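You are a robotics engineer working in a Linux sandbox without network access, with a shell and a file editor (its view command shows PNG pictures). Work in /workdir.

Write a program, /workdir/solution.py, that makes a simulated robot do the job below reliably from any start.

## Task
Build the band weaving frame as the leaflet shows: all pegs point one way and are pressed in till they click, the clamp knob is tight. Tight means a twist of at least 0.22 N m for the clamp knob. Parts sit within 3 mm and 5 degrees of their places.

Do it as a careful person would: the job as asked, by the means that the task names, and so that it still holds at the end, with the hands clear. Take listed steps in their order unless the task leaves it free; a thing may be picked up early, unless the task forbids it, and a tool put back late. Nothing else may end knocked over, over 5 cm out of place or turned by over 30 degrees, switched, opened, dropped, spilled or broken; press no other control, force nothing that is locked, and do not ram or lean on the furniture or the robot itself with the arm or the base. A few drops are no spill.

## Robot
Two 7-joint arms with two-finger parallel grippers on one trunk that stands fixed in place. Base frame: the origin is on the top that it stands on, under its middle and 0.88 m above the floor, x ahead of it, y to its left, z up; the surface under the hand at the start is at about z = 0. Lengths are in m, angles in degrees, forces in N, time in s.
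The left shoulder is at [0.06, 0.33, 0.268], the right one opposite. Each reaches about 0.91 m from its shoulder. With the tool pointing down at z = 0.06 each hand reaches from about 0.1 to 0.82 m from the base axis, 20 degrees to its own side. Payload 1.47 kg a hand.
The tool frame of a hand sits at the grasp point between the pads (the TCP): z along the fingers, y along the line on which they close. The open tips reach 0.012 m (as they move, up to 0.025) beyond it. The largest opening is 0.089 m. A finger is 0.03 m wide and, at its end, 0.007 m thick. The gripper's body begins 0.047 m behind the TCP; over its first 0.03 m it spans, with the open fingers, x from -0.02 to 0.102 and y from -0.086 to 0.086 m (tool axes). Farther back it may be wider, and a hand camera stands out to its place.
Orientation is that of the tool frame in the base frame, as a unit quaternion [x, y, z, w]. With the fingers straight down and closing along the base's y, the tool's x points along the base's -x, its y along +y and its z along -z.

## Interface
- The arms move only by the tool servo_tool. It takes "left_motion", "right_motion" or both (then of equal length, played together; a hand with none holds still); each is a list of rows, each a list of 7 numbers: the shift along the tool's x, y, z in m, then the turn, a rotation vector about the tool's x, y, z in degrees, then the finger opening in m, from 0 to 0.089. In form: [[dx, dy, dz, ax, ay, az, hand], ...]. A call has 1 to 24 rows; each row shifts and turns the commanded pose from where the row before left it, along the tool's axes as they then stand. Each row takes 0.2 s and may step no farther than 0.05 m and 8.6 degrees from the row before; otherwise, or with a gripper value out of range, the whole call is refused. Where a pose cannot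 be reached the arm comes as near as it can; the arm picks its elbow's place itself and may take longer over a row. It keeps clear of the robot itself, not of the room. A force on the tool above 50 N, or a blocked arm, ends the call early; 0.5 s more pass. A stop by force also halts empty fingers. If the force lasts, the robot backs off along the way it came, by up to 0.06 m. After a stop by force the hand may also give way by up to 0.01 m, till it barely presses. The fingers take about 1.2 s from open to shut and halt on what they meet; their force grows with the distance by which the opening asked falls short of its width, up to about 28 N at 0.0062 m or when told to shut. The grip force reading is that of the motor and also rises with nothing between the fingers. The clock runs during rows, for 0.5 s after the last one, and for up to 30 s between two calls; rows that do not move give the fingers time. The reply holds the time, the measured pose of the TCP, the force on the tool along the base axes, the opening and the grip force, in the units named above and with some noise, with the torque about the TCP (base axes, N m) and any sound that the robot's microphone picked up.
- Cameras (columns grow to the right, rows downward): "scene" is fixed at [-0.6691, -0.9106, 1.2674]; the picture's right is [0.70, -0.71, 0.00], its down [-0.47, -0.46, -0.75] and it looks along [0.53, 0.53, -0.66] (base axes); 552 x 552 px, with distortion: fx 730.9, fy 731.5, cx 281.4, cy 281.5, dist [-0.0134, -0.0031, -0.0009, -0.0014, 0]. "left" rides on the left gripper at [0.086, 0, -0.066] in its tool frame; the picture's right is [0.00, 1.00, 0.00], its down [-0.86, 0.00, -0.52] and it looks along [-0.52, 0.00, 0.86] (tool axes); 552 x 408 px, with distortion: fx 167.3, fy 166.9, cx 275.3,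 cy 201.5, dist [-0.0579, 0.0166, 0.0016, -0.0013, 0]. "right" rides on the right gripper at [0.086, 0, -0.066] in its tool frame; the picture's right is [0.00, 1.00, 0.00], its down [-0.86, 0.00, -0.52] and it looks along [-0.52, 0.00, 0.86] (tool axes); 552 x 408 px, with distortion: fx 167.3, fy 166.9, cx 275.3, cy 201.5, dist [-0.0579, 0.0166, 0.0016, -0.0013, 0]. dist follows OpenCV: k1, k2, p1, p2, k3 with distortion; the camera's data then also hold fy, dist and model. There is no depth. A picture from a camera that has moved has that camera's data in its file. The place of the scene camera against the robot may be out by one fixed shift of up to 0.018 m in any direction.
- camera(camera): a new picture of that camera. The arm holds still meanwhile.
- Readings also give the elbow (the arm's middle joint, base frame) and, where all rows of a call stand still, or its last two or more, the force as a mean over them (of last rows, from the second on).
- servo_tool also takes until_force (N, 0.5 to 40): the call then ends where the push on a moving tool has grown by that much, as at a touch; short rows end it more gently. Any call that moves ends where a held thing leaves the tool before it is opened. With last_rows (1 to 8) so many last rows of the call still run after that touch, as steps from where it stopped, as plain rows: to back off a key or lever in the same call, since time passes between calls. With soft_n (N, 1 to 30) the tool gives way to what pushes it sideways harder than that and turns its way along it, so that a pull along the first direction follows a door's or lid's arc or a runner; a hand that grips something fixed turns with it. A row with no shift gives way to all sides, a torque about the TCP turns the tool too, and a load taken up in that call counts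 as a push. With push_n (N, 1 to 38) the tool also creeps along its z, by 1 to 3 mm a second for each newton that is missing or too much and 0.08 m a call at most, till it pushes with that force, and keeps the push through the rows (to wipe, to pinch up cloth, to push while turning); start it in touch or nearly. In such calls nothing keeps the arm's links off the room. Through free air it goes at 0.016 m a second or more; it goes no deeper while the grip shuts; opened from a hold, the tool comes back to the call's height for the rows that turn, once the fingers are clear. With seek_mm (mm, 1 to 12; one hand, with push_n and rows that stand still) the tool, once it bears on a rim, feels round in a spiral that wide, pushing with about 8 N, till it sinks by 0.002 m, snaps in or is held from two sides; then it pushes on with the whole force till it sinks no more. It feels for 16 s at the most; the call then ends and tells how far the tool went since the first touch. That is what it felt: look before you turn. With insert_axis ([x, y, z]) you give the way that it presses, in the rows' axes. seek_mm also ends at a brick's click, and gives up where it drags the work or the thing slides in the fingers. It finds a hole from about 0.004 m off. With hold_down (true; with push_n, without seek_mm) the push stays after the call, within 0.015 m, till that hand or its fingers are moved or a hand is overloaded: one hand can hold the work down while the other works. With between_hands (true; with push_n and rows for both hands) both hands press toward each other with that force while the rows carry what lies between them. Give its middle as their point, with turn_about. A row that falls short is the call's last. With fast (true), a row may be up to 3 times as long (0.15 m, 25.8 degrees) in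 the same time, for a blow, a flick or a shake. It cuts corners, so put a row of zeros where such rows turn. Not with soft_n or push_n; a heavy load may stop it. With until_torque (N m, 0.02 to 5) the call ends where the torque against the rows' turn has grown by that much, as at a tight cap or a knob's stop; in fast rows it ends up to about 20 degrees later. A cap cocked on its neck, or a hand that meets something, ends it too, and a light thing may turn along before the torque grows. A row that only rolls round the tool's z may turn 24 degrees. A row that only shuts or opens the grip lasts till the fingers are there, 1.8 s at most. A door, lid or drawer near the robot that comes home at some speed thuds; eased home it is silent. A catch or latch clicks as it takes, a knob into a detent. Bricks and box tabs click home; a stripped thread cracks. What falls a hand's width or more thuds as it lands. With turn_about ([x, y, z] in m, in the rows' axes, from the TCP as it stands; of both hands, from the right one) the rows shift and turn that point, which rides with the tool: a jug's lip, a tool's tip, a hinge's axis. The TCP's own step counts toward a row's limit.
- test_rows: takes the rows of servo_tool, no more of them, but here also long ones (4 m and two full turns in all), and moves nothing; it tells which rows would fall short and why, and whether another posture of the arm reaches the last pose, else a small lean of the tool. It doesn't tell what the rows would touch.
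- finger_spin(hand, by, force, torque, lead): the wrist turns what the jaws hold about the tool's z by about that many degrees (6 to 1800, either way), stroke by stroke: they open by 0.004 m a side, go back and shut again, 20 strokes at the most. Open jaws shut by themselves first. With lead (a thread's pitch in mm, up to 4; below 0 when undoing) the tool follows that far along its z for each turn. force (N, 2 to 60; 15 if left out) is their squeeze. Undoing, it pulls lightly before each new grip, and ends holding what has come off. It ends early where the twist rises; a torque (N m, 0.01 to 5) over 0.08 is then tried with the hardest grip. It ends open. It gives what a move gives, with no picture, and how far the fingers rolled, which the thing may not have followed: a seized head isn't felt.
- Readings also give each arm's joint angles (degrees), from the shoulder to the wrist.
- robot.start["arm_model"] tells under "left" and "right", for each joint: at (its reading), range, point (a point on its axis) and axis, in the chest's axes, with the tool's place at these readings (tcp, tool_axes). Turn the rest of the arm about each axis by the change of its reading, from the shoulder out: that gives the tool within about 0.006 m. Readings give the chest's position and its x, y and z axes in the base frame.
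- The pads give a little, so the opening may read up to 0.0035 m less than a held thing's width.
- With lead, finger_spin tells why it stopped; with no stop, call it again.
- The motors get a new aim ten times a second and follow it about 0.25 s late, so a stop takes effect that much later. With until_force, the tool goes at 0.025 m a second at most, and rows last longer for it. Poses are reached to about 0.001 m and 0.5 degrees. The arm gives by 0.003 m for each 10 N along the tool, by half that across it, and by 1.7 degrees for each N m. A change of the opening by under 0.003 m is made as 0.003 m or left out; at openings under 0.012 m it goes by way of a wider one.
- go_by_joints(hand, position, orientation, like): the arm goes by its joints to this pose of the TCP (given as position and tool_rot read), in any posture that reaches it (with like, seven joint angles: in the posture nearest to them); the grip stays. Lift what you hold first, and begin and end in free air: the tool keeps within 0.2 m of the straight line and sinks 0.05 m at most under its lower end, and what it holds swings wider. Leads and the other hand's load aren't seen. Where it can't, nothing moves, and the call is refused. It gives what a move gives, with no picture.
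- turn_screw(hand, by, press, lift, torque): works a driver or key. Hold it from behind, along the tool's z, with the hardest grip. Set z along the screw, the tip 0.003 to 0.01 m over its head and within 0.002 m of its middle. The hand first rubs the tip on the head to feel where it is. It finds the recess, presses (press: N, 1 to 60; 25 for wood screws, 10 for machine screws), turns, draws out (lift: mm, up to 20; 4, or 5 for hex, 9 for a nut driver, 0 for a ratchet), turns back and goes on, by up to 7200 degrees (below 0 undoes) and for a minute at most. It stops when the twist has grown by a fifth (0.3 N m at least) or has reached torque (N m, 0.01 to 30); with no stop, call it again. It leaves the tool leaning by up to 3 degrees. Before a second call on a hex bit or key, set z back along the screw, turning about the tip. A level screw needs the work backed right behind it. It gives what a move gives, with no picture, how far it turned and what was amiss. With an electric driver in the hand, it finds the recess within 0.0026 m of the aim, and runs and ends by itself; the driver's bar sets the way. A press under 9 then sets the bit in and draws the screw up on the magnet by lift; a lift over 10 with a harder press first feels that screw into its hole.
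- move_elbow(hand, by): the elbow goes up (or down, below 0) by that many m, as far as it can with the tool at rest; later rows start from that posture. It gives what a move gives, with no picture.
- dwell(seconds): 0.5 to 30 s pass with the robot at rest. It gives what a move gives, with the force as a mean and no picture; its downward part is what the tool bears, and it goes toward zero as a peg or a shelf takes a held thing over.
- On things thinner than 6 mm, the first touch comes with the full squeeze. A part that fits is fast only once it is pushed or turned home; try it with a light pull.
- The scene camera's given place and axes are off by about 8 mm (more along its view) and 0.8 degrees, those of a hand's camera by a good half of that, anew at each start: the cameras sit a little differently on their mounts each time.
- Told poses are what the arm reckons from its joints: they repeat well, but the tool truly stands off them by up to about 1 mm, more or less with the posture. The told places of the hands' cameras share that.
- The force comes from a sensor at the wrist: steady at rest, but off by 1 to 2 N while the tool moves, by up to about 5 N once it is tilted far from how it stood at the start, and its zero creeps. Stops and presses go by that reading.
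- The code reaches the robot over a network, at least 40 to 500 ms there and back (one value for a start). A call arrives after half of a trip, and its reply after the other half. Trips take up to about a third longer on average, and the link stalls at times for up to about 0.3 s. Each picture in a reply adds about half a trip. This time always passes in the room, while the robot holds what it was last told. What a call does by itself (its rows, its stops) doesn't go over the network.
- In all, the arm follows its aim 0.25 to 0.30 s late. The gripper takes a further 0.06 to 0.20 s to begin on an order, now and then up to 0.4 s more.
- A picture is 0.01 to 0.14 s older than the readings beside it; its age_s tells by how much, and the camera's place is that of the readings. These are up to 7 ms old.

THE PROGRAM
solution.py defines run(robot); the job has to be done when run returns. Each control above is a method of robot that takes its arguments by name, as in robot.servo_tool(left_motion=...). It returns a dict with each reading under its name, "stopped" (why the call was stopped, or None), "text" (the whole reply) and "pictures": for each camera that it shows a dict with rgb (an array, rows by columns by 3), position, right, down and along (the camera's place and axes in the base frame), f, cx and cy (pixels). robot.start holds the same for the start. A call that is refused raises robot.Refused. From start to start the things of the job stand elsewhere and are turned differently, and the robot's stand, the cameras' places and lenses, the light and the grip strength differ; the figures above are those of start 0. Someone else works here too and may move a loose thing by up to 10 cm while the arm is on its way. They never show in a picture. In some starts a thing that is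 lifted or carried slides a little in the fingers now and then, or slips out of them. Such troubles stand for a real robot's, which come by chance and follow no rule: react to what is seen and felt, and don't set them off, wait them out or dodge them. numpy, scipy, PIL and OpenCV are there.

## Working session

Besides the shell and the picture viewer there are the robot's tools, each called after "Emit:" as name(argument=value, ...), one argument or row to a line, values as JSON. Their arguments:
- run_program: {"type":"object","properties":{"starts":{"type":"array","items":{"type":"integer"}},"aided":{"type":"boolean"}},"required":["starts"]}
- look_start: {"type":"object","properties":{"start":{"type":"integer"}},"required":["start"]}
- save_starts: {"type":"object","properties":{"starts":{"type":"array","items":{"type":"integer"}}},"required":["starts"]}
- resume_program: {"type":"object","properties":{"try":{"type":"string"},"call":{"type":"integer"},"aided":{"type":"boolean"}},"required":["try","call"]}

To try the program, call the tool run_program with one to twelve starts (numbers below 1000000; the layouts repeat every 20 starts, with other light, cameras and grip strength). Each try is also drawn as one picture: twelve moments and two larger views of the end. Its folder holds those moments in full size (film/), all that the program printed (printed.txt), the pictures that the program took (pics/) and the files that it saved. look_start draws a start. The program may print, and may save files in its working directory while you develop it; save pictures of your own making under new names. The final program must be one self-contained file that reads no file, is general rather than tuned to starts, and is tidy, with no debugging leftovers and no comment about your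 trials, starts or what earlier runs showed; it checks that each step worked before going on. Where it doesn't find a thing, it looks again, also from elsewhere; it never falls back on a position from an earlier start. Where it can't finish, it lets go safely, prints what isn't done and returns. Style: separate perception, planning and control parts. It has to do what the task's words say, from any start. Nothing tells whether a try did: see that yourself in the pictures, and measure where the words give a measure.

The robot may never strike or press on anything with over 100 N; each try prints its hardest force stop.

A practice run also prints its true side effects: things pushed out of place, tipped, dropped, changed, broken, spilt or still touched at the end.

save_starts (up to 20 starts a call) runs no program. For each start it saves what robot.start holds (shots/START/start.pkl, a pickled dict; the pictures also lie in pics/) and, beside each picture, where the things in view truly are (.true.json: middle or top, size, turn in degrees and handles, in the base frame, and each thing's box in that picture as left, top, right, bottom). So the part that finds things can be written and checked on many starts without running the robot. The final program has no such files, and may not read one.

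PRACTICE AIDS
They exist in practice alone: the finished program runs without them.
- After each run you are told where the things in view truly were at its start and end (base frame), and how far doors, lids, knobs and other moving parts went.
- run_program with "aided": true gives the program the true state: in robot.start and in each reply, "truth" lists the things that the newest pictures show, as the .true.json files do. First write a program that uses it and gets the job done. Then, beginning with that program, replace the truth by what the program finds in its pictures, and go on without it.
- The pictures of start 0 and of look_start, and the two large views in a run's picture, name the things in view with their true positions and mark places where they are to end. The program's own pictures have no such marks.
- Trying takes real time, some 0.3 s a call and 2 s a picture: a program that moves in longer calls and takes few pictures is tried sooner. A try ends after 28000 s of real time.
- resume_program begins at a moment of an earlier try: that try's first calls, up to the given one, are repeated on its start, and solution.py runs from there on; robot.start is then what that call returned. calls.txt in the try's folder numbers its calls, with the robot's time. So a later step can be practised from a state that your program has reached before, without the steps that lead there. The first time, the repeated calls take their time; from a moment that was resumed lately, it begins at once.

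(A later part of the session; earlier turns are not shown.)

```bash
cd /workdir && cat src/00_head.py src/10_geometry.py src/20_parts.py src/30_body.py
```

```text
"""Builds the band weaving frame in the leaflet's order.

Sections: geometry, the parts, the robot's body, perception, planning, control, the job.
Poses are 4 x 4 matrices in the robot's base frame, lengths in m, angles in degrees.
"""
from dataclasses import dataclass, replace
from functools import partial
from itertools import islice, product

import cv2
import numpy as np
from scipy import ndimage
from scipy.sparse.csgraph import dijkstra
from scipy.spatial.transform import Rotation


class Trouble(Exception):
    """A step did not work out; the text says what was seen or felt."""


# ======================================================================================
# Geometry
# ======================================================================================

UP = np.array([0.0, 0.0, 1.0])


def shift(*offset):
    pose = np.eye(4)
    pose[:3, 3] = np.ravel(offset)
    return pose


def spin(rotation_vector):
    """The pose that turns by a rotation vector given in radians."""
    pose = np.eye(4)
    pose[:3, :3] = cv2.Rodrigues(np.array(rotation_vector, float))[0]
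    return pose


def turn(axis, degrees):
    return spin(np.radians(degrees) * np.eye(3)['xyz'.index(axis)])


def flat(x, y, z, yaw):
    return shift(x, y, z) @ turn('z', yaw)


def aim(heading, lean=0.0):
    """A hand that points down, its camera toward heading, its wrist leaning that way."""
    return turn('z', heading) @ turn('y', lean) @ turn('x', 180)


def inverse(pose):
    back = np.eye(4)
    back[:3, :3] = pose[:3, :3].T
    back[:3, 3] = -pose[:3, :3].T @ pose[:3, 3]
    return back


def apply(pose, points):
    return np.asarray(points, float) @ pose[:3, :3].T + pose[:3, 3]


def place_of(pose):
    return pose[:3, 3].copy()


def placed(pose, point):
    """The same orientation at another place."""
    return shift(point - pose[:3, 3]) @ pose


def heading_of(vector):
    return float(np.degrees(np.arctan2(vector[1], vector[0])))


def yaw_of(pose):
    return heading_of(pose[:3, 0])


def wrap(degrees):
    return (degrees + 180.0) % 360.0 - 180.0


def unit(vectors):
    return vectors / (np.linalg.norm(vectors, axis=-1, keepdims=True) + 1e-12)


def turn_between(a, b):
    """The rotation vector in radians, along a's axes, that takes pose a to pose b."""
    return Rotation.from_matrix(a[:3, :3].T @ b[:3, :3]).as_rotvec()


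def angle_between(a, b):
    return float(np.degrees(np.linalg.norm(turn_between(a, b))))


def gap_between(a, b):
    return float(np.linalg.norm(a[:3, 3] - b[:3, 3]))


def blend(a, b, share):
    return placed(a @ spin(turn_between(a, b) * share), a[:3, 3] + (b[:3, 3] - a[:3, 3]) * share)


def grid(*axes):
    return np.array(list(product(*axes)), float)


def spaced(low, high, step):
    return np.linspace(low, high, max(2, int(np.ceil((high - low) / step)) + 1))


def box_distance(points, low, high):
    """Signed distance of points from an upright box."""
    out = np.maximum(low - points, points - high)
    return np.linalg.norm(np.maximum(out, 0), axis=-1) + np.minimum(out.max(-1), 0)


def box_passage(points, rays, low, high):
    """Where each ray enters and leaves an upright box, in lengths of the ray."""
    rays = np.where(abs(rays) < 1e-9, 1e-9, rays)
    a, b = (low - points) / rays, (high - points) / rays
    return np.minimum(a, b).max(-1), np.maximum(a, b).min(-1)


def ball_passage(points, rays, radius):
    """The same for a ball about the origin; a ray that misses enters and leaves at once."""
    square = (rays * rays).sum(-1) + 1e-15
    nearest = -(points * rays).sum(-1) / square
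    half = np.sqrt(np.maximum(nearest ** 2 - ((points * points).sum(-1) - radius ** 2) / square, 0))
    return nearest - half, nearest + half


# ======================================================================================
# The parts. Each has its axes as in the built frame: x along the rail from the stud to
# the tall post, y from the pegs' heads to the posts, z up.
# ======================================================================================

RAIL_Y, RAIL_TOP, PLATE_TOP = 0.042, 0.0615, 0.0215
STUD_X, STUD_TOP = -0.125, 0.106
MORTISE_X = {'short post': -0.02, 'tall post': 0.115}
MORTISE_DEPTH = 0.032
POST_LENGTH = {'short post': 0.18, 'tall post': 0.215}
HOLES = {'short post': (0.058, 0.108, 0.158), 'tall post': (0.055, 0.101, 0.147, 0.193)}
POST_FACE = 0.01
PEG_END, TENON = 0.047, 0.014
BLOCK_HEIGHT, WASHER_HEIGHT, KNOB_HEIGHT = 0.024, 0.003, 0.02
THREAD, PITCH = 0.0065, 0.0011
TRAY_TOP = 0.008
CRADLES = [(-0.116 + 0.046 * k, y, 0.0245) for y, count in ((0.06, 4), (-0.06, 3))
           for k in range(count)]
BLOCK_REST, WASHER_STAND = (0.0944, 0.0755, 0.026), (0.0345, -0.0695, 0.017)
SQUARE = ((-1, -1), (1, -1), (1, 1), (-1, 1))


def line(a, b, step=0.008):
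    """Points along a straight edge, each with the edge's direction."""
    a, b = np.array(a, float), np.array(b, float)
    count = int(np.clip(np.linalg.norm(b - a) / step, 3, 16))
    share = (np.arange(count)[:, None] + 1) / (count + 1)
    return np.hstack([a + share * (b - a), np.tile(unit(b - a), (count, 1))])


def outline(corners):
    return np.vstack([line(a, b) for a, b in zip(corners, corners[1:] + corners[:1])])


def ring(centre, axis, radius, count=12):
    first = unit(np.cross(axis, (0.3, 0.5, 0.8)))
    second = np.cross(axis, first)
    angle = np.arange(count)[:, None] * 2 * np.pi / count
    return np.hstack([centre + radius * (np.cos(angle) * first + np.sin(angle) * second),
                      np.cos(angle) * second - np.sin(angle) * first])


def prism(profile, half_length):
    """The edges of a (y, z) profile drawn out along x."""
    ends = [outline([(x, y, z) for y, z in profile]) for x in (-half_length, half_length)]
    return np.vstack(ends + [line((-half_length, y, z), (half_length, y, z)) for y, z in profile])


def slab(half_length, y0, y1, z0, z1):
    return prism([(y0, z0), (y1, z0), (y1, z1), (y0, z1)], half_length)


class Shape:
    """A part's solid boxes (low, high) and rods (start, end, radius), and how it looks.

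    The skin lists colours, each with points inside the part that show it; the rests are
    the turns in which the part can lie.
    """

    def __init__(self, name, skin, boxes=(), rods=(), edges=(), holes=(), rests=(np.eye(4),)):
        self.name, self.skin, self.rests = name, skin, rests
        self.boxes = [np.array(box, float) for box in boxes]
        self.rods = [(np.array(a, float), np.array(b, float), radius) for a, b, radius in rods]
        rims = [ring(np.array(centre), axis, radius, 10) for centre, axis, radius in holes]
        rims += [ring(end, unit(b - a), radius) for a, b, radius in self.rods for end in (a, b)]
        self.edges = np.vstack([*edges, *rims])
        self.solids = list(self.boxes)
        for a, b, radius in self.rods:
            girth = radius * (1 - abs(unit(b - a)))
            self.solids.append(np.array([np.minimum(a, b) - girth, np.maximum(a, b) + girth]))
        self.low, self.high = np.min(self.solids, (0, 1)), np.max(self.solids, (0, 1))
        self.middle, self.size = (self.low + self.high) / 2, np.linalg.norm(self.high - self.low)
        self.inner = np.vstack([points for _, points in skin])
        self.corners = np.vstack([grid(*solid.T) for solid in self.solids])
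        balls = []
        for low, high in self.solids:
            radius = float(np.clip(min(high - low) / 2, 0.003, 0.011))
            centres = grid(*(spaced(lo + radius, hi - radius, 0.02) if hi - lo > 2.1 * radius
                             else [(lo + hi) / 2] for lo, hi in zip(low, high)))
            balls.append(np.c_[centres, np.full(len(centres), radius)])
        self.balls = np.vstack(balls)

    def lying(self, rest, x, y, yaw, floor=0.0):
        """The pose in that rest with the middle over (x, y) and the lowest point on the floor."""
        pose = flat(x, y, 0, yaw) @ rest @ shift(-self.middle)
        return shift(0, 0, floor - apply(pose, self.corners)[:, 2].min()) @ pose

    def distance(self, points):
        return np.min([box_distance(points, *solid) for solid in self.solids], 0)

    def edges_from(self, eye):
        """The sharp edges, and the rods' sides as they show to an eye."""
        sides = []
        for a, b, radius in self.rods:
            axis = unit(b - a)
            toward = eye - a - axis * ((eye - a) @ axis)
            near = radius / max(np.linalg.norm(toward), 1e-9)
            if near < 0.9 and np.linalg.norm(b - a) > 0.005:
                for side in (-1, 1):
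                    out = near * unit(toward) + side * np.sqrt(1 - near ** 2) * np.cross(axis, unit(toward))
                    sides.append(line(a + radius * out, b + radius * out))
        return np.vstack([self.edges, *sides])

    def hides(self, points, eye, margin):
        """Which points the part, grown by the margin, hides from an eye."""
        rays = eye - points
        hidden = np.zeros(len(points), bool)
        for index, (low, high) in enumerate(self.solids):
            enter, leave = box_passage(points, rays, low - margin, high + margin)
            if index >= len(self.boxes):
                a, b, radius = self.rods[index - len(self.boxes)]
                across = 1 - abs(unit(b - a))
                first, last = ball_passage((points - a) * across, rays * across, radius + margin)
                enter, leave = np.maximum(enter, first), np.minimum(leave, last)
            hidden |= np.maximum(enter, 0) < np.minimum(leave, 1)
        return hidden


def post_shape(name):
    length = POST_LENGTH[name]
    return Shape(name, [('pale wood', grid((-.012, .012), [0], spaced(.006, length - .006, .02)))],
                 boxes=[((-.018, -POST_FACE, 0), (.018, POST_FACE, length))],
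                 edges=[slab(.018, -POST_FACE, POST_FACE, 0, length)],
                 holes=[((0, -POST_FACE, z), (0, 1, 0), .0062) for z in HOLES[name]],
                 rests=[turn('x', -90) @ turn('z', roll) for roll in (0, 90, 180, 270)])


def peg_shape(name, colour):
    shoulder = (0, PEG_END - TENON, 0)
    return Shape(name, [(colour, grid((-.003, .003), spaced(-.043, .043, .013), [0]))],
                 rods=[((0, -PEG_END, 0), shoulder, .008), (shoulder, (0, PEG_END, 0), .006)])


BASE = Shape(
    'base',
    [('red wood', np.vstack([grid(spaced(-.15, .15, .05), (-.055, -.02), [.012]),
                             grid((-.15, -.09, -.06, .02, .07, .15), (.032, .052), [.052])]))],
    boxes=[((-.16, -.065, 0), (.16, .065, PLATE_TOP)), ((-.16, .023, 0), (.16, .061, RAIL_TOP))],
    rods=[((STUD_X, RAIL_Y, RAIL_TOP), (STUD_X, RAIL_Y, STUD_TOP), .004)],
    edges=[prism([(-.065, 0), (.065, 0), (.065, PLATE_TOP), (.061, PLATE_TOP), (.061, RAIL_TOP),
                  (.023, RAIL_TOP), (.023, PLATE_TOP), (-.065, PLATE_TOP)], .16)]
    + [outline([(x + dx * .0184, RAIL_Y + dy * .0103, RAIL_TOP) for dx, dy in SQUARE])
       for x in MORTISE_X.values()])
POSTS = {name: post_shape(name) for name in POST_LENGTH}
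PEGS = WARP_PEG, DARK_PEG = peg_shape('warp peg', 'pale wood'), peg_shape('dark peg', 'dark wood')
BLOCK = Shape(
    'tension block',
    [('dark wood', grid((-.012, 0, .012), (-.02, -.01, .01, .02), [.012])),
     ('pale wood', grid((-.003, .003), spaced(-.085, -.04, .015), [.012]))],
    boxes=[((-.018, -.0265, 0), (.018, .0265, BLOCK_HEIGHT)),
           ((-.018, -.0265, -.014), (.018, -.02, 0)), ((-.018, .02, -.014), (.018, .0265, 0))],
    rods=[((0, -.0895, .012), (0, -.0265, .012), .008)],
    edges=[prism([(-.0265, -.014), (-.02, -.014), (-.02, 0), (.02, 0), (.02, -.014), (.0265, -.014),
                  (.0265, BLOCK_HEIGHT), (-.0265, BLOCK_HEIGHT)], .018)],
    holes=[((0, 0, z), UP, .0045) for z in (0, BLOCK_HEIGHT)],
    rests=[turn('y', roll) for roll in (0, 90, 180, 270)])
WASHER = Shape('washer', [('brass', ring(UP * .002, UP, .0085)[:, :3])],
               rods=[((0, 0, 0), (0, 0, WASHER_HEIGHT), .0128)], holes=[((0, 0, WASHER_HEIGHT), UP, .0045)])
KNOB = Shape('clamp knob', [('black', ring(UP * .014, UP, .0115)[:, :3])],
             rods=[((0, 0, .007), (0, 0, KNOB_HEIGHT), .0165), ((0, 0, 0), (0, 0, .007), .01)],
             holes=[((0, 0, z), UP, .004) for z in (0, KNOB_HEIGHT)],
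             rests=[np.eye(4), turn('x', 180)])
TRAY = Shape(
    'tray',
    [('grey', np.vstack([grid(spaced(-.1, .13, .046), (-.103, 0), [.006]),
                         grid((-.134, -.093, -.047, .055, .132), (-.08, -.04, .04, .1), [.006])])),
     ('pale wood', np.array([(x, y + dy, .018) for x, y, _ in CRADLES for dy in (-.026, .02)]))],
    boxes=[((-.139, -.11, 0), (.139, .11, TRAY_TOP)),
           (np.add(BLOCK_REST, (-.022, -.012, -.018)), np.add(BLOCK_REST, (.022, .012, 0))),
           (np.add(WASHER_STAND, (-.007, -.007, -.009)), np.add(WASHER_STAND, (.007, .007, 0)))]
    + [((x - .013, y + dy - .003, TRAY_TOP), (x + .013, y + dy + .003, .023))
       for x, y, _ in CRADLES for dy in (-.026, .02)],
    edges=[outline([(x * .139, y * .11, TRAY_TOP) for x, y in SQUARE])])

# The leaflet's card leans back; its z runs up the card.
LEAFLET = Shape('leaflet', [('paper', np.vstack([grid(spaced(-.2, .2, .04), [0], [.007]),
                                                  grid((-.205, .205), [0], spaced(.02, .17, .03))]))],
                boxes=[((-.21, 0, 0), (.21, .001, .306))], rests=[turn('x', -30)],
                edges=[outline([(-.21, 0, 0), (.21, 0, 0), (.21, 0, .306), (-.21, 0, .306)])])

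# Where each part belongs, from the base or, for a peg, from its post.
POST_SEAT = {name: shift(x, RAIL_Y, RAIL_TOP - MORTISE_DEPTH) for name, x in MORTISE_X.items()}
BLOCK_SEAT = shift(STUD_X, RAIL_Y, RAIL_TOP)
WASHER_SEAT = BLOCK_SEAT @ shift(0, 0, BLOCK_HEIGHT)
KNOB_SEAT = WASHER_SEAT @ shift(0, 0, WASHER_HEIGHT)


def peg_seat(height):
    return shift(0, TENON - POST_FACE - PEG_END, height)


@dataclass(eq=False)
class Thing:
    """A thing in the room; one that rides on a carrier has its pose from that."""
    shape: Shape
    offset: np.ndarray
    carrier: object = None

    @property
    def pose(self):
        return self.offset if self.carrier is None else self.carrier.pose @ self.offset

    def put(self, pose, carrier=None):
        self.carrier = carrier
        self.offset = pose if carrier is None else inverse(carrier.pose) @ pose

    @property
    def middle(self):
        return apply(self.pose, self.shape.middle)

    def rides_on(self, other):
        """Whether it is the other, or moves with it."""
        return self is other or isinstance(self.carrier, Thing) and self.carrier.rides_on(other)


# ======================================================================================
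# The robot's body: kinematics, and balls (x, y, z, radius) that enclose it
# ======================================================================================

HANDS = ('left', 'right')
WIDEST = 0.089

# A hand camera's place on its tool, and a line of sight that passes well clear of the fingers.
CAMERA_PLACE, CAMERA_SIGHT = np.array([0.086, 0, -0.066]), unit(np.array([-0.2, 0, 1.0]))

FOLDED = (0, 0, 0, 180, 0, 0, 0)
JOINT_MARGIN = np.array([8, 6, 8, 4, 6, 6, 6], float)

# Link number, then the ball about the right shoulder in the folded posture.
LINK_BALLS = np.array([
    (0, 0, 0, -.255, .064), (0, 0, 0, -.21, .052), (0, 0, 0, -.17, .052), (0, 0, 0, -.13, .052),
    (1, 0, 0, -.07, .055), (1, 0, 0, 0, .06), (1, 0, .04, 0, .056),
    (2, 0, .08, 0, .054), (2, 0, .075, .05, .052), (2, 0, .075, .1, .048), (2, 0, .02, .11, .054),
    (2, 0, 0, .16, .052),
    (3, 0, 0, .21, .05), (3, .025, 0, .255, .05), (3, .052, 0, .293, .054),
    (4, .052, -.06, .293, .052), (4, .1, -.06, .26, .05), (4, .12, -.025, .215, .05),
    (4, .13, 0, .15, .048),
    (5, .13, 0, .1, .046), (5, .13, -.03, .05, .044), (5, .13, -.055, 0, .042),
    (5, .13, -.06, -.055, .044),
    (6, .13, 0, -.05, .048), (6, .168, 0, -.05, .045), (6, .206, 0, -.04, .044),
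    (6, .206, 0, -.075, .042), (6, .206, 0, -.105, .041),
    (7, .206, 0, -.135, .041)])

# The stand between the arms.
STAND_BALLS = np.array(
    [(0, 0, .02, .062), (0.01, 0, .07, .05), (.05, 0, .09, .035)]
    + [(-.17 * s, 0, .11 + .61 * s, .04) for s in np.linspace(0, 1, 15)]
    + [(-.15, y, z, .12) for y in (-.05, .05) for z in (.78, .9)])

HOUSING_BALLS = np.vstack([
    np.c_[grid((-.015, 0, .015), spaced(-.04, .04, .016), (-.058, -.076)), np.full(36, .013)],
    np.c_[grid((-.015, .015), (-.03, 0, .03), (-.1, -.125)), np.full(12, .023)],
    [(-.044, y, z, .016) for y in (-.007, .007) for z in (-.09, -.108)],
    [(x, y, z, .012) for x, z in ((.097, -.074), (.102, -.084), (.082, -.084), (.086, -.092))
     for y in (-.006, .006)],
    [(.068, 0, -.101, .009), (.052, 0, -.112, .009), (0, .047, -.165, .012),
     (0, -.047, -.165, .012)]])


def finger_reach(width):
    """How far the finger tips lie beyond the TCP at this opening."""
    return 0.055 * np.sqrt(1 - (width / 0.11 - 0.164) ** 2) - 0.030


def finger_balls(width):
    tip, pad = finger_reach(width), width / 2
    elbow = np.array([0.048 + 0.36 * width, -0.039 - 3.4 * width ** 2])
    root = np.array([pad + 0.018, tip - 0.05])
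    one = [(x, pad + .0035, tip - z, .0037) for x in (-.011, -.004, .004, .011)
           for z in (.0037, .011)]
    one += [(x, pad + .0065, tip - z, .007) for x in (-.008, .008) for z in (.02, .03, .04)]
    one += [(x, *root, .011) for x in (-.006, .006)]
    one += [(0, *(root + (elbow - root) * share), .009) for share in (0.5, 1.0)]
    one += [(0, (elbow[0] + .045) / 2, (elbow[1] - .085) / 2, .01)]
    return np.vstack([one, np.array(one) * (1, -1, 1, 1)])


def gripper_boxes(width):
    """Boxes in the tool's frame that cover the gripper as its camera sees it."""
    tip, pad = finger_reach(width), width / 2
    one = np.array([((-.016, pad - .0005, tip - .025), (.016, pad + .011, tip + .001)),
                    ((-.016, pad - .0005, tip - .062), (.016, pad + .02, tip - .025)),
                    ((-.017, pad + .003, -.08), (.017, .06 + .36 * width, tip - .04))])
    return [((-.03, -.058, -.15), (.031, .058, -.046)), *one, *np.sort(one * (1, -1, 1), 1)]


class Chain:
    """One arm's kinematics, from the model that the robot tells; joints in degrees."""

    def __init__(self, start, hand):
        model = start['arm_model'][hand]
        chest = np.array(start['chest axes']).T
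        self.hand = hand
        self.low, self.high = np.array(model['range'], float).T
        self.zero = np.array(model['at'], float)
        self.points = np.array(model['point']) @ chest.T + start['chest position']
        self.axes = unit(np.array(model['axis']) @ chest.T)
        self.tool = shift(chest @ model['tcp'] + start['chest position'])
        self.tool[:3, :3] = Rotation.from_matrix(chest @ np.array(model['tool_axes']).T).as_matrix()
        self.shoulder = self.points[0]
        self.sense = np.sign(self.axes[0, 2])
        self.links = LINK_BALLS[:, 0].astype(int)
        at_zero = np.linalg.inv(self.frames(FOLDED)[0])[self.links]
        centres = LINK_BALLS[:, 1:4] * (1, self.sense, 1) + self.shoulder
        self.centres = np.einsum('nij,nj->ni', at_zero[:, :3, :3], centres) + at_zero[:, :3, 3]
        self.radii = LINK_BALLS[:, 4]

    def frames(self, joints):
        """How each link (0 is the foot) has moved from the told posture."""
        angles = np.radians(np.atleast_2d(joints) - self.zero)[..., None, None]
        cross = np.cross(np.eye(3), self.axes[:, None])
        steps = np.tile(np.eye(4), angles.shape[:2] + (1, 1))
        steps[..., :3, :3] += np.sin(angles) * cross + (1 - np.cos(angles)) * (cross @ cross)
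        steps[..., :3, 3] = self.points - np.einsum('njab,jb->nja', steps[..., :3, :3], self.points)
        frames = [np.broadcast_to(np.eye(4), steps[:, 0].shape)]
        for joint in range(7):
            frames.append(frames[-1] @ steps[:, joint])
        return np.stack(frames, 1)

    def pose(self, joints):
        return self.frames(joints)[0, 7] @ self.tool

    def body(self, joints):
        """The middles of the link balls and the tool's pose, for each posture."""
        frames = self.frames(joints)
        own = frames[:, self.links]
        centres = np.einsum('nkij,kj->nki', own[..., :3, :3], self.centres) + own[..., :3, 3]
        return centres, frames[:, 7] @ self.tool

    def solve(self, poses, joints, settle=True):
        """Joints for each pose from its seed, and whether they reach it.

        With settle, the elbow also drifts up over the line from the shoulder to the wrist.
        """
        joints = np.array(joints, float)
        low, high = self.low + JOINT_MARGIN, self.high - JOINT_MARGIN
        error = np.ones(len(joints))
        busy = np.arange(len(joints))
        for step in range(45):
            q, goal = joints[busy], poses[busy]
            frames = self.frames(q)
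            tool = frames[:, 7] @ self.tool
            axes = np.einsum('njab,jb->nja', frames[:, :7, :3, :3], self.axes)
            points = np.einsum('njab,jb->nja', frames[:, :7, :3, :3], self.points) + frames[:, :7, :3, 3]
            twist = Rotation.from_matrix(goal[:, :3, :3] @ tool[:, :3, :3].transpose(0, 2, 1)).as_rotvec()
            miss = np.hstack([goal[:, :3, 3] - tool[:, :3, 3], 0.3 * twist])
            error[busy] = abs(miss).max(1)
            jacobian = np.concatenate([np.cross(axes, tool[:, None, :3, 3] - points), 0.3 * axes], 2)
            drift = np.zeros_like(q)
            if settle and step < 20:
                drift[:, 2] = -0.3 * np.radians(q[:, 2])
            for _ in range(2):
                rest = miss - np.einsum('nja,nj->na', jacobian, drift)
                normal = jacobian.transpose(0, 2, 1) @ jacobian + 3e-4 * np.eye(6)
                move = drift + (jacobian @ np.linalg.solve(normal, rest[..., None]))[..., 0]
                free = ~(((q <= low) & (move < 0)) | ((q >= high) & (move > 0)))
                jacobian, drift = jacobian * free[..., None], drift * free
            move /= np.maximum(1, abs(move).max(1, keepdims=True) / 0.4)
            joints[busy] = np.clip(q + np.degrees(move), low, high)
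            if not settle or step >= 20:
                busy = busy[error[busy] > 1e-4]
            if not len(busy):
                break
        return joints, error < 5e-4

    def seeds(self, pose):
        """Postures to start from: the elbow up, the wrist bent either way."""
        wrist = apply(pose, (0, 0, -0.247)) - self.shoulder
        first = self.sense * heading_of(wrist)
        return [(first, -10, 0, 125, fifth, sixth, last)
                for fifth, sixth in ((0, 65), (70, 70), (-70, 70), (150, -50), (-150, -50))
                for last in (-110, 0, 110)]
```

```bash
cd /workdir && cat src/60_control.py src/65_scout.py
```

```text
# ======================================================================================
# Control: moving the arms
# ======================================================================================

class Arm(Limb):
    """An arm with its newest readings and the opening last asked of its fingers."""

    def __init__(self, start, hand):
        super().__init__(Chain(start, hand), None, None, None)
        self.read(start)
        self.opening = self.width

    def read(self, reply):
        hand = self.hand
        self.joints = np.array(reply[f'{hand}_joint angles'], float)
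        self.width = float(np.clip(reply[f'{hand}_width'], 0, WIDEST))
        self.pose = shift(reply[f'{hand}_position'])
        self.pose[:3, :3] = Rotation.from_quat(reply[f'{hand}_tool_rot']).as_matrix()
        self.force = np.array(reply.get(f'{hand}_mean force', reply[f'{hand}_ft_force']), float)
        self.torque = np.array(reply[f'{hand}_wrist_torque'], float)

    def row(self, move=(0, 0, 0), twist=(0, 0, 0)):
        return [float(value) for value in (*move, *twist, self.opening)]

    def row_along(self, move):
        """A row that shifts the hand by a vector in the base's axes."""
        return self.row(self.pose[:3, :3].T @ move)

    def rows_to(self, goal, step, turn_step=6.0):
        count = int(max(gap_between(self.pose, goal) / step, angle_between(self.pose, goal) / turn_step)) + 1
        poses = [blend(self.pose, goal, k / count) for k in range(count + 1)]
        return [self.row(a[:3, :3].T @ (b[:3, 3] - a[:3, 3]), np.degrees(turn_between(a, b)))
                for a, b in zip(poses, poses[1:])]


class Control:
    """Moves the arms and keeps the room's picture of them up to date."""

    def __init__(self, robot):
        self.robot = robot
        self.arms = {hand: Arm(robot.start, hand) for hand in HANDS}
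        self.room = Room(self.arms)
        self.rng = np.random.default_rng(0)
        self.stopped, self.heard = None, ''

    def call(self, name, **arguments):
        reply = getattr(self.robot, name)(**arguments)
        for arm in self.arms.values():
            arm.read(reply)
        self.stopped = reply['stopped']
        self.heard += ' '.join(text for text in reply['text'].split('\n') if text.startswith('heard'))
        for arm in self.arms.values():
            held = self.room.held_by(arm)
            if held is not None and (arm.width < 0.008 or f'({arm.hand} hand): the held thing left' in str(self.stopped)):
                self.room.lose(held)
                raise Trouble(f'the {held.shape.name} slipped out of the {arm.hand} hand')
        return reply

    def servo(self, motions, **options):
        """Plays rows, given by arm; True if they all ran."""
        length = max(map(len, motions.values()))
        motions = {f'{arm.hand}_motion': rows + [arm.row()] * (length - len(rows))
                   for arm, rows in motions.items()}
        for first in range(0, length, 24):
            try:
                self.call('servo_tool', **{name: rows[first:first + 24] for name, rows in motions.items()}, **options)
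            except self.robot.Refused as refusal:
                raise Trouble(f'a move was refused: {refusal}') from None
            if self.stopped:
                return False
        return True

    def rest(self, arm):
        self.servo({arm: [arm.row()] * 3})

    def fingers(self, arm, opening):
        if abs(opening - arm.opening) > 0.002:
            arm.opening = opening
            self.rest(arm)

    def move(self, arm, goal, within=0.003, step=0.012):
        """Straight to a pose through free air."""
        for _ in range(4):
            if gap_between(arm.pose, goal) < within and angle_between(arm.pose, goal) < 0.25 + 300 * within:
                return
            if not self.servo({arm: arm.rows_to(goal, step) + [arm.row()]}):
                raise Trouble(f'the {arm.hand} hand was stopped: {self.stopped}')
        if gap_between(arm.pose, goal) > within + 0.002:
            raise Trouble(f'the {arm.hand} hand does not get to its pose')

    def feel(self, arm, goal, force, step=0.003):
        """Straight toward a pose till it is there or the hand bears on something with about that force."""
        way = unit(place_of(goal) - place_of(arm.pose))
        free, borne = arm.force, 0.0
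        for _ in range(4):
            before = arm.pose
            if self.servo({arm: arm.rows_to(goal, step) + [arm.row()]}, until_force=float(force - borne)):
                return
            self.rest(arm)
            borne = max(0.0, (free - arm.force) @ way)
            if borne > 0.6 * force or gap_between(before, arm.pose) < 0.0008:
                return

    def withdraw(self, arm):
        """Gently out into free air, unless the hand is there."""
        goal = way_out(self.room, arm)
        if goal is not None:
            self.feel(arm, goal, 15, 0.005)

    def park(self, arm):
        if abs(arm.joints - REST).max() > 15:
            self.withdraw(arm)
            self.travel(arm, REST)

    def approach(self, course, alone=True):
        """To the hover pose of a course, with the fingers ready and the other arm out of the way."""
        arm, room = course.limb, self.room
        if alone:
            self.park(room.other(arm))
        self.withdraw(arm)
        empty = room.held_by(arm) is None
        if empty and room.hand_gap(arm.pose[None], course.width)[0] > 0.008:
            self.fingers(arm, course.width)
        self.travel(arm, course.joints[0])
        if empty:
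            self.fingers(arm, course.width)

    def travel(self, arm, goal):
        """By the joints to a posture, round everything that is known."""
        barred = []
        for _ in range(6):
            for posture in plan_path(self.room, arm, goal, self.rng, barred):
                refused = self.swing(arm, posture)
                if refused is not None:
                    break
            else:
                return
            if abs(refused - goal).max() < 10:
                break
            barred.append(refused)
        raise Trouble(f'the {arm.hand} arm is refused its way')

    def swing(self, arm, goal):
        """Along a straight line of the joints; gives the posture that was refused, if any."""
        start = arm.joints
        count = int(abs((goal - start) * (1, 1, 1, 1, 1, 1, 0.6)).max() / 35) + 1
        for posture in np.linspace(start, goal, count + 1)[1:]:
            pose = arm.chain.pose(posture)
            try:
                self.call('go_by_joints', hand=arm.hand, position=pose[:3, 3].tolist(), like=posture.tolist(),
                          orientation=Rotation.from_matrix(pose[:3, :3]).as_quat().tolist())
            except self.robot.Refused:
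                return posture
            if self.stopped:
                raise Trouble(f'the {arm.hand} arm was stopped: {self.stopped}')
        return None


# ======================================================================================
# Control: looking about
# ======================================================================================

BENCH = (0.1, 0.45, -0.6, 0.65)
BEHIND_THE_BENCH = (0.35, 0.7, -0.45, 0.45)
STOCK = {BASE: 1, LEAFLET: 1, TRAY: 1, POSTS['tall post']: 1, POSTS['short post']: 1,
         BLOCK: 1, KNOB: 1, DARK_PEG: 1, WARP_PEG: 6, WASHER: 1}
LARGE = list(STOCK)[:5]


def aims_about(heading, lean, distance):
    """An aim, and others like it for where an arm cannot take that one."""
    return [(heading + aside, lean * share, distance * farther) for farther in (1, 1.2)
            for aside in (0, 18, -18, 40, -40) for share in (1, 0.5)]


class Scout:
    """Takes the hand cameras where they are needed, and keeps track of where things are."""

    def __init__(self, control, planner):
        self.control, self.planner, self.room = control, planner, control.room
        self.mounts = {arm: Mount(np.eye(4)) for arm in control.arms.values()}
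        self.calibrated = False

    def look(self, arm):
        picture = self.control.call('camera', camera=arm.hand)['pictures'][arm.hand]
        return View(picture, self.mounts[arm], arm, self.room.limbs)

    def look_at(self, target, aim_wanted, arms=None):
        """A list with one view of the target, or an empty one if no free hand can take it."""
        courses = [course for arm in arms or self.mounts if self.room.held_by(arm) is None
                   for course in self.planner.outlooks(arm, target, aims_about(*aim_wanted))]
        if not courses:
            return []
        course = min(courses, key=lambda way: way.cost + abs(way.joints[0] - way.limb.joints)[:4].max() / 300)
        self.control.approach(course)
        return [self.look(course.limb)]

    def overview(self, heading=0):
        views = [view for y in (-0.36, -0.05) for view in self.look_at((0.27, y, 0), (heading, -11, 0.43))]
        views += self.look_at((0.48, 0.05, 0.1), (heading / 3, -40, 0.42))
        return views + [view for y in (0.18, 0.48) for view in self.look_at((0.27, y, 0), (heading, -11, 0.43))]

    def calibrate(self, views):
        """Looks at the base from all round and learns from it how the cameras truly sit."""
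        base, = self.room.of_shape(BASE)
        self.room.clutter.carve(views, self.room.things)
        close = [view for arm in self.mounts for wanted in ((-75, -11, .21), (0, 20, .24), (0, -30, .2), (75, -11, .21))
                 for view in self.look_at(base.middle * (1, 1, 0.6), wanted, [arm])]
        for mount in self.mounts.values():
            mount.offset = np.eye(4)
        fit(close, [base], [play_of(base, (.01, .01, .001, .2, .2, 3)), *self.mount_plays()],
            (12, 9, 7, 5, 4, 3, 2, 1.5, 1.5))
        if min([0.0] * (len(close) < 5) + [evidence(base, [view], [base]).agreement for view in close]) < 0.5:
            raise Trouble('the pictures of the base do not agree')
        return close

    def mount_plays(self):
        return [(mount, None, MOUNT_PLAY) for mount in self.mounts.values()]

    def survey(self):
        """Finds every loose thing anew: from high up, then from near, then all over the bench."""
        room = self.room
        views = self.overview()
        for heading in (60, -60):
            if self.take_stock([BASE], views):
                views += self.overview(heading)
        if not room.of_shape(BASE) and self.take_stock([BASE], views):
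            raise Trouble('the base is not to be seen')
        seen = []
        if not self.calibrated:
            views += self.calibrate(views)
            seen = [room.of_shape(BASE)[0].middle]
        self.take_stock(LARGE, views)
        for thing in room.lost + room.standing():
            spot = thing.middle * (1, 1, 0)
            if thing.carrier is None and thing.shape is not LEAFLET and all(
                    np.linalg.norm((spot - other)[:2]) > 0.15 for other in seen):
                seen.append(spot)
                views += self.look_at(spot, (0, -11, 0.25)) + self.look_at(spot, (-60 * np.sign(spot[1]), -11, 0.2))
        missing = self.take_stock(STOCK, views)
        last = room.lost[-1].middle if room.lost else np.array([0.28, 0.2, 0])
        for spot in sorted(grid((0.2, 0.37), np.arange(-0.45, 0.6, 0.2), [0]), key=lambda at: np.linalg.norm(at - last)):
            if set(missing) - {LEAFLET}:
                views += self.look_at(spot, (self.control.rng.uniform(-80, 80), -11, 0.23))
                missing = self.take_stock(missing, views, around=spot)
        if not self.calibrated:
            plays = [play_of(thing, (.003, .003, .001, .3, .3, 2)) for thing in room.things if thing.shape is not LEAFLET]
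            fit(views, room.things, plays + self.mount_plays(), (3, 2, 1.5))
            room.clutter.carve(views, room.things)
            self.calibrated = True
        for shape in set(missing) - {LEAFLET}:
            raise Trouble(f'a {shape.name} is not to be seen')

    def take_stock(self, shapes, views, around=None):
        """Finds the things of these shapes where they were, or elsewhere; gives the shapes that lack some."""
        room = self.room
        for shape in shapes:
            for thing in room.of_shape(shape) if around is None else []:
                if thing.carrier is None and not self.confirm(thing, best_views(views, thing, 3), self.spread_of(shape)):
                    room.lose(thing)
            while len(room.of_shape(shape)) < STOCK[shape]:
                lost = [thing for thing in room.lost if thing.shape is shape]
                found = self.find(shape, views, [thing.middle for thing in lost] if around is None else [around],
                                  around is None)
                if found is None:
                    break
                if lost:
                    room.lost.remove(lost[0])
                    lost[0].put(found.pose)
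                room.things.append(lost[0] if lost else found)
        return [shape for shape in shapes if len(room.of_shape(shape)) < STOCK[shape]]

    @staticmethod
    def spread_of(shape):
        return ON_ITS_FLOOR if shape in (BASE, LEAFLET, TRAY) else ANYHOW

    def find(self, shape, views, spots, anywhere):
        """A thing of that shape: in a seat made for it, about the spots, or anywhere on the bench."""
        things = [thing for thing in self.room.standing() if not any(map(thing.rides_on, self.room.lost))]
        poses = [pose for pose in likely_poses(shape, things) if not overlaps(Thing(shape, pose), things)]
        found = best_fitting(shape, poses, views, things, self.spread_of(shape))
        windows = [(x - .14, x + .14, y - .14, y + .14) for x, y, _ in spots]
        windows += [BEHIND_THE_BENCH if shape is LEAFLET else BENCH] * anywhere
        floors = (0.0,) if shape in (BASE, LEAFLET, TRAY) else (0.0, TRAY_TOP + 0.002, PLATE_TOP)
        for window in windows:
            found = found or search(shape, views, things, window, floors, self.spread_of(shape),
                                    3 if self.calibrated or shape is not BASE else 1)
        return found

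    def confirm(self, thing, views, spread):
        """Refits a loose thing; False, with the thing left as it was, unless the views bear it out."""
        things, was = self.room.standing(), thing.offset
        if not self.calibrated and thing.shape is BASE:
            views = views[:1]
        if views:
            fit(views, things, [play_of(thing, spread)])
            if evidence(thing, views, things).agreement > SURE:
                return True
        thing.offset = was
        return False

    def refit(self, anchor, views, plays=()):
        """Refits the frame or the tray that an anchor belongs to, together with the other plays."""
        things = self.room.things
        root = next(thing for thing in things if anchor.rides_on(thing) and thing.carrier is None)
        root.put(flat(*root.pose[:2, 3], 0, yaw_of(root.pose)))
        plays = [play_of(root, (.004, .004, .001, .15, .15, 2)), *plays]
        for name, seat in POST_SEAT.items():
            for post in self.room.of_shape(POSTS[name]):
                if post.carrier is root and all(post is not play[0] for play in plays):
                    post.offset = seat
                    plays.append(play_of(post, IN_ITS_MORTISE))
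        fit(views, things, plays, (8, 6, 4, 3, 2, 1.5))
        seen = evidence(root, views, things)
        if seen.sought > 20 and seen.agreement < 0.5:
            raise Trouble(f'the {root.shape.name} is not where it was')

    def sight(self, course):
        """Places a held part, and what it goes to, by the holding hand's camera."""
        thing, views, things = course.thing, [self.look(course.limb)], self.room.things
        was = thing.offset
        if course.seat.anchor is None:
            fit(views, things, [play_of(thing, IN_THE_FINGERS)])
        else:
            self.refit(course.seat.anchor, views, [play_of(thing, IN_THE_FINGERS)])
        best, seen = thing.offset, evidence(thing, views, things)
        if seen.agreement < SURE:
            best, most = was, 0.0
            for across, along, tilt in product((-0.008, 0, 0.008), (0, 0.008), (-24, -12, 0, 12, 24)):
                thing.offset = shift(across, 0, along) @ turn('y', tilt) @ was
                fit(views, things, [play_of(thing, IN_THE_FINGERS)])
                seen = evidence(thing, views, things)
                if seen.agreement > SURE and seen.weight > most:
                    best, most = thing.offset, seen.weight
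        thing.offset = best

    def in_place(self, thing, arm=None):
        """Whether a part is seen to sit on the frame as it is meant to; looks from more sides while in doubt."""
        seat, things = thing.offset, self.room.things
        views = [] if arm is None else [self.look(arm)]
        side = heading_of(-thing.carrier.pose[:3, 1])
        for heading in (None, side, side + 100, side - 100):
            if heading is not None:
                views += self.look_at(thing.middle, (heading, 20, 0.2))
            if views:
                self.refit(thing.carrier, views, [play_of(thing, ON_ITS_SEAT)])
                off, seen = thing.offset, evidence(thing, views, things)
                thing.offset = seat
                if seen.agreement > SURE and gap_between(off, seat) < 0.0025 and angle_between(off, seat) < 4:
                    return True
        return False
```

```bash
cd /workdir && cat src/68_fitter.py src/70_job.py
```

```text
# ======================================================================================
# Control: taking parts up and putting them in
# ======================================================================================

# Where to feel for a hole that is not found at once, across the way in.
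PROBES = [(0, 0)] + [radius * np.array([np.cos(angle), np.sin(angle)]) for radius, count in ((.0012, 6), (.0025, 10))
                     for angle in np.arange(count) * 2 * np.pi / count]
HARDEST_PRESS = 41.0
KNOB_TWIST = 0.34


class Fitter:
    """The hands' work on the parts."""

    def __init__(self, control, planner, scout):
        self.control, self.planner, self.scout, self.room = control, planner, scout, control.room

    def pick(self, course):
        """Takes a thing up, after a last look at it."""
        control, arm, thing, grip = self.control, course.limb, course.thing, course.grip
        control.approach(course)
        control.move(arm, course.poses[1])
        if not self.scout.confirm(thing, [self.scout.look(arm)], ON_ITS_FLOOR):
            raise Trouble(f'the {thing.shape.name} is not where it was')
        goal = thing.pose @ course.twin @ grip.pose
        if gap_between(goal, course.poses[-1]) > 0.008 or angle_between(goal, course.poses[-1]) > 8:
            raise Trouble(f'the {thing.shape.name} has shifted')
        control.move(arm, shift(0, 0, 0.04) @ goal, 0.001)
        control.feel(arm, goal, 6)
        if gap_between(arm.pose, goal) > 0.004:
            raise Trouble(f'the hand meets something on its way to the {thing.shape.name}')
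        control.fingers(arm, 0.0)
        if not -0.0036 < arm.width - grip.width < 0.002:
            width = arm.width
            control.fingers(arm, grip.opening)
            raise Trouble(f'the fingers shut to {width * 1000:.0f} mm, which is not the {thing.shape.name}')
        miss = (inverse(arm.pose) @ goal)[:3, 3] * (1, 0, 1)
        thing.put(arm.pose @ shift(miss) @ inverse(grip.pose), arm)
        control.move(arm, shift(0, 0, 0.02) @ arm.pose, step=0.005)
        control.move(arm, course.poses[0])

    def grip_on(self, thing):
        width = thing.carrier.width
        return Grip(inverse(thing.offset), width, width + (0.026 if thing.shape is BASE else 0.016))

    def bring(self, things, seat):
        """Brings one of the things before the seat, by way of a stopover if need be; gives its course."""
        for _ in range(6):
            thing = next((thing for thing in things if isinstance(thing.carrier, Limb)), None)
            place = seat
            if thing is None:
                pick, place = self.planner.first_pick(things, seat)
                self.pick(pick)
                thing = pick.thing
            course = self.planner.onward(thing, self.grip_on(thing), self.planner.places_for(thing, place, seat))
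            self.control.approach(course)
            if self.line_up(course):
                if course.seat is seat:
                    return course
                self.lay_down(course)
                things = [thing]
        raise Trouble(f'the {things[0].shape.name} does not get to its place')

    def line_up(self, course):
        """Sets a held part right before its seat; False if it has slid so far that the course is void."""
        arm, seat = course.limb, course.seat
        for _ in range(3):
            self.scout.sight(course)
            planned, now = course.poses[-1], course.tool_at(seat.short)
            if gap_between(planned, now) > 0.008 or angle_between(planned, now) > 4:
                return False
            lead = course.tool_at(seat.entry + 0.012)
            near = gap_between(arm.pose, lead) < 0.01 and angle_between(arm.pose, lead) < 2
            self.control.move(arm, lead, 0.001)
            if near:
                break
        return True

    def slide_in(self, course, force=6.0):
        """Feels a held part into its seat."""
        control, arm, seat = self.control, course.limb, course.seat
        across = np.linalg.svd(seat.outward[None])[2][1:]
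        for probe in PROBES:
            aside = shift(probe @ across)
            control.move(arm, aside @ course.tool_at(seat.entry + 0.004), 0.0005)
            control.feel(arm, aside @ course.tool_at(seat.short - 0.002), force, 0.002)
            if course.out < seat.short + 0.003:
                return
        control.move(arm, course.tool_at(seat.entry + 0.018))
        raise Trouble(f'the {course.thing.shape.name} does not go into its place')

    def let_go(self, course, fixed):
        """Opens the fingers on a part in its seat; a fixed one rides on its anchor from then on."""
        course.thing.put(course.seat.pose, course.seat.anchor if fixed else None)
        self.control.fingers(course.limb, course.grip.opening)
        self.control.withdraw(course.limb)

    def lay_down(self, course):
        self.slide_in(course)
        self.let_go(course, fixed=False)

    def fit_part(self, thing, seat):
        course = self.bring([thing], seat)
        self.slide_in(course)
        self.let_go(course, fixed=True)
        return course.limb

    def fit_peg(self, pegs, seat):
        """Starts a peg in its hole and presses it home while the other hand bears the post."""
        course = self.bring(pegs, seat)
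        holder = self.set_against(self.planner.backings(course), seat.anchor)
        try:
            if not self.line_up(course):
                raise Trouble('the peg has slid in the fingers')
            self.slide_in(course, 4.0)
            clicked = self.squeeze(course.limb, holder, -seat.outward)
            self.let_go(course, fixed=clicked)
        finally:
            self.control.withdraw(holder)
        if not clicked:
            raise Trouble('the peg has not clicked')
        return course.thing, course.limb

    def push_peg_home(self, peg, seat):
        """Presses on the head of a peg that sticks loosely in its hole."""
        head = peg.pose @ shift(0, -PEG_END, 0)
        head[:3, :3] = (seat.pose @ turn('z', 180))[:3, :3]
        ways = [way for arm in self.control.arms.values()
                for way in self.planner.pushes(arm, head, [peg], self.planner.rests[self.room.other(arm)])]
        for way in sorted(ways, key=lambda way: way.cost)[:12]:
            course = replace(way, seat=seat)
            if self.planner.backing_cost(course) < np.inf:
                break
        else:
            raise Trouble('there is no room to press the peg home')
        self.control.park(self.room.other(course.limb))
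        presser = self.set_against([course], seat.anchor)
        holder = self.set_against(self.planner.backings(course), seat.anchor)
        if self.squeeze(presser, holder, -seat.outward):
            peg.put(seat.pose, seat.anchor)
        for arm in (presser, holder):
            self.control.withdraw(arm)
        if peg.carrier is None:
            raise Trouble('the peg has not clicked')
        return peg, presser

    def set_against(self, courses, post):
        """Brings shut finger tips to the end of the best of the courses, all but touching; gives their arm."""
        if not courses:
            raise Trouble('there is no room to bear the post')
        course, was = courses[0], post.pose
        arm = course.limb
        self.control.approach(course, alone=False)
        self.control.move(arm, course.poses[1])
        self.scout.refit(post, [self.scout.look(arm)])
        self.control.feel(arm, post.pose @ inverse(was) @ course.poses[-1], 4, 0.002)
        return arm

    def squeeze(self, presser, holder, way):
        """Both hands press toward each other, the holder keeping its place, till there is a click."""
        control, arms = self.control, (presser, holder)
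        control.servo({arm: [arm.row()] * 3 for arm in arms})
        free = {arm: arm.force for arm in arms}
        began = {arm: place_of(arm.pose) for arm in arms}

        def step(advances):
            rows = {}
            for arm, advance in zip(arms, advances):
                load = arm.force - free[arm]
                give = np.clip(0.0001 * (load - way * (load @ way)), -0.0005, 0.0005)
                rows[arm] = [arm.row_along(way * advance + give)] + [arm.row()] * 2
            return control.servo(rows)

        def push():
            return (free[presser] - presser.force) @ way

        control.heard = ''
        for _ in range(45):
            pushed_back = (place_of(holder.pose) - began[holder]) @ way
            gone = (place_of(presser.pose) - began[presser]) @ way - pushed_back
            if 'snap' in control.heard or 'click' in control.heard or push() > HARDEST_PRESS or gone > 0.012:
                break
            if not step((0.0012, -np.clip(pushed_back, 0, 0.002))):
                break
        clicked = 'snap' in control.heard or 'click' in control.heard
        for _ in range(12):
            borne = (holder.force - free[holder]) @ way
            if max(push(), borne) < 2:
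                break
            step((-0.0003 * np.clip(push(), 0, 10), 0.0003 * np.clip(borne, 0, 10)))
        return clicked

    def tighten(self, knob):
        """Turns the knob down stroke by stroke till it twice withstands the twist."""
        control = self.control
        course, sweep = self.planner.strokes(knob)
        arm, was = course.limb, knob.pose
        control.approach(course)
        control.move(arm, course.poses[1])
        self.scout.refit(knob, [self.scout.look(arm)])
        first = knob.pose @ inverse(was) @ course.poses[2]
        control.feel(arm, first, 6)
        if gap_between(arm.pose, first) > 0.003:
            raise Trouble('the hand meets something on its way to the knob')
        withstood = 0
        for _ in range(4000 // sweep + 4):
            control.move(arm, first, 0.001)
            control.fingers(arm, 0.0)
            if abs(arm.width - course.grip.width) > 0.004:
                control.fingers(arm, course.width)
                raise Trouble('the knob is not between the fingers')
            roll = 4 if withstood else 12
            rows = [arm.row((0, 0, PITCH * roll / 360), (0, 0, roll))] * (sweep // roll)
            ran = control.servo({arm: rows}, until_torque=KNOB_TWIST)
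            turned = (np.degrees(turn_between(first, arm.pose)[2]) + 30) % 360 - 30
            control.fingers(arm, course.width)
            withstood = 0 if ran else withstood + 1
            if withstood >= 2 and turned < 20:
                control.withdraw(arm)
                return arm
            count = int(abs(turned) / 20) + 1
            control.servo({arm: [arm.row(twist=(0, 0, -turned / count))] * count})
        raise Trouble('the knob does not get tight')


# ======================================================================================
# The job
# ======================================================================================

TRIES = 6


class Job:
    """The leaflet's steps in their order, each checked and, if need be, done again."""

    def __init__(self, robot):
        self.control = Control(robot)
        self.room = self.control.room
        self.planner = Planner(self.room)
        self.scout = Scout(self.control, self.planner)
        self.fitter = Fitter(self.control, self.planner, self.scout)
        self.surveyed = False
        self.steps = [('setting the base before the robot', self.set_base)]
        self.steps += [(f'the {name}', partial(self.mount, POSTS[name], seat, MORTISE_DEPTH))
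                       for name, seat in POST_SEAT.items()]
        self.steps += [(f'peg {hole + 1} of the {name}', partial(self.peg, name, hole))
                       for name in POSTS for hole in range(len(HOLES[name]))]
        self.steps += [
            ('the tension block', partial(self.mount, BLOCK, BLOCK_SEAT, STUD_TOP - RAIL_TOP)),
            ('the washer', partial(self.mount, WASHER, WASHER_SEAT, STUD_TOP - WASHER_SEAT[2, 3], 0.0095)),
            ('the clamp knob', partial(self.mount, KNOB, shift(0, 0, THREAD) @ KNOB_SEAT,
                                       STUD_TOP - THREAD - KNOB_SEAT[2, 3])),
            ('tightening the knob', self.tighten)]

    @property
    def base(self):
        return self.room.of_shape(BASE)[0]

    def set_base(self):
        base = self.base
        places = self.planner.work_places(base)
        if base.carrier is None and (not places or any(
                gap_between(place.pose, base.pose) < 0.012 and angle_between(place.pose, base.pose) < 5
                for place in places[:3])):
            return
        for place in places:
            if base.carrier is not None or self.planner.best_pick([base], self.planner.ends(base, place))[1] < place.cost + 2:
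                course = self.fitter.bring([base], place)
                self.fitter.lay_down(course)
                self.scout.refit(base, [self.scout.look(course.limb)])
                return

    def check(self, thing, arm):
        if not self.scout.in_place(thing, arm):
            thing.put(thing.pose)
            raise Trouble(f'the {thing.shape.name} is not seen in its place')

    def mount(self, shape, offset, entry, short=0.0):
        """Sets a part that only has to be slid home on the base."""
        thing, = self.room.of_shape(shape)
        seat, arm = Seat(offset, self.base, entry, short), None
        if not isinstance(thing.carrier, Limb) and gap_between(thing.pose, seat.pose) < 0.004:
            thing.put(seat.pose, self.base)
        else:
            arm = self.fitter.fit_part(thing, seat)
        self.check(thing, arm)

    def peg(self, name, hole):
        post, = self.room.of_shape(POSTS[name])
        seat = Seat(peg_seat(HOLES[name][hole]), post, TENON, 0.003, (0, -1, 0))
        shape = DARK_PEG if (name, hole) == ('short post', 1) else WARP_PEG
        pegs = [peg for peg in self.room.of_shape(shape) if not isinstance(peg.carrier, Thing)]
        started = [peg for peg in pegs if peg.carrier is None and gap_between(peg.pose, seat.pose) < TENON]
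        if any(peg.carrier is post and gap_between(peg.pose, seat.pose) < 0.004 for peg in self.room.of_shape(shape)):
            return
        peg, arm = self.fitter.push_peg_home(started[0], seat) if started else self.fitter.fit_peg(pegs, seat)
        self.check(peg, arm)

    def tighten(self):
        knob, = self.room.of_shape(KNOB)
        knob.put(self.base.pose @ shift(0, 0, THREAD) @ KNOB_SEAT, self.base)
        arm = self.fitter.tighten(knob)
        knob.offset = KNOB_SEAT
        self.check(knob, arm)

    def attempt(self, name, step):
        """Does a step; after trouble it takes stock of the bench and begins the step again."""
        for _ in range(TRIES):
            try:
                if not self.surveyed:
                    for arm in self.control.arms.values():
                        self.control.withdraw(arm)
                    self.scout.survey()
                    self.surveyed = True
                step()
                return True
            except Trouble as trouble:
                print(f'{name}: {trouble}')
                self.surveyed = False
        return False

    def clear_hands(self):
        """Lays down whatever is still held, and takes both arms out of the way."""
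        for arm in self.control.arms.values():
            try:
                thing = self.room.held_by(arm)
                if thing is not None:
                    course = self.planner.onward(thing, self.fitter.grip_on(thing), self.planner.free_places(thing))
                    self.control.approach(course)
                    self.fitter.lay_down(course)
                self.control.park(arm)
            except Trouble as trouble:
                print(f'clearing the {arm.hand} hand: {trouble}')

    def run(self):
        while self.steps and self.attempt(*self.steps[0]):
            self.steps.pop(0)
        self.clear_hands()
        print('Not done: ' + ', '.join(name for name, _ in self.steps) + '.' if self.steps else 'The frame is built.')


def run(robot):
    Job(robot).run()
```

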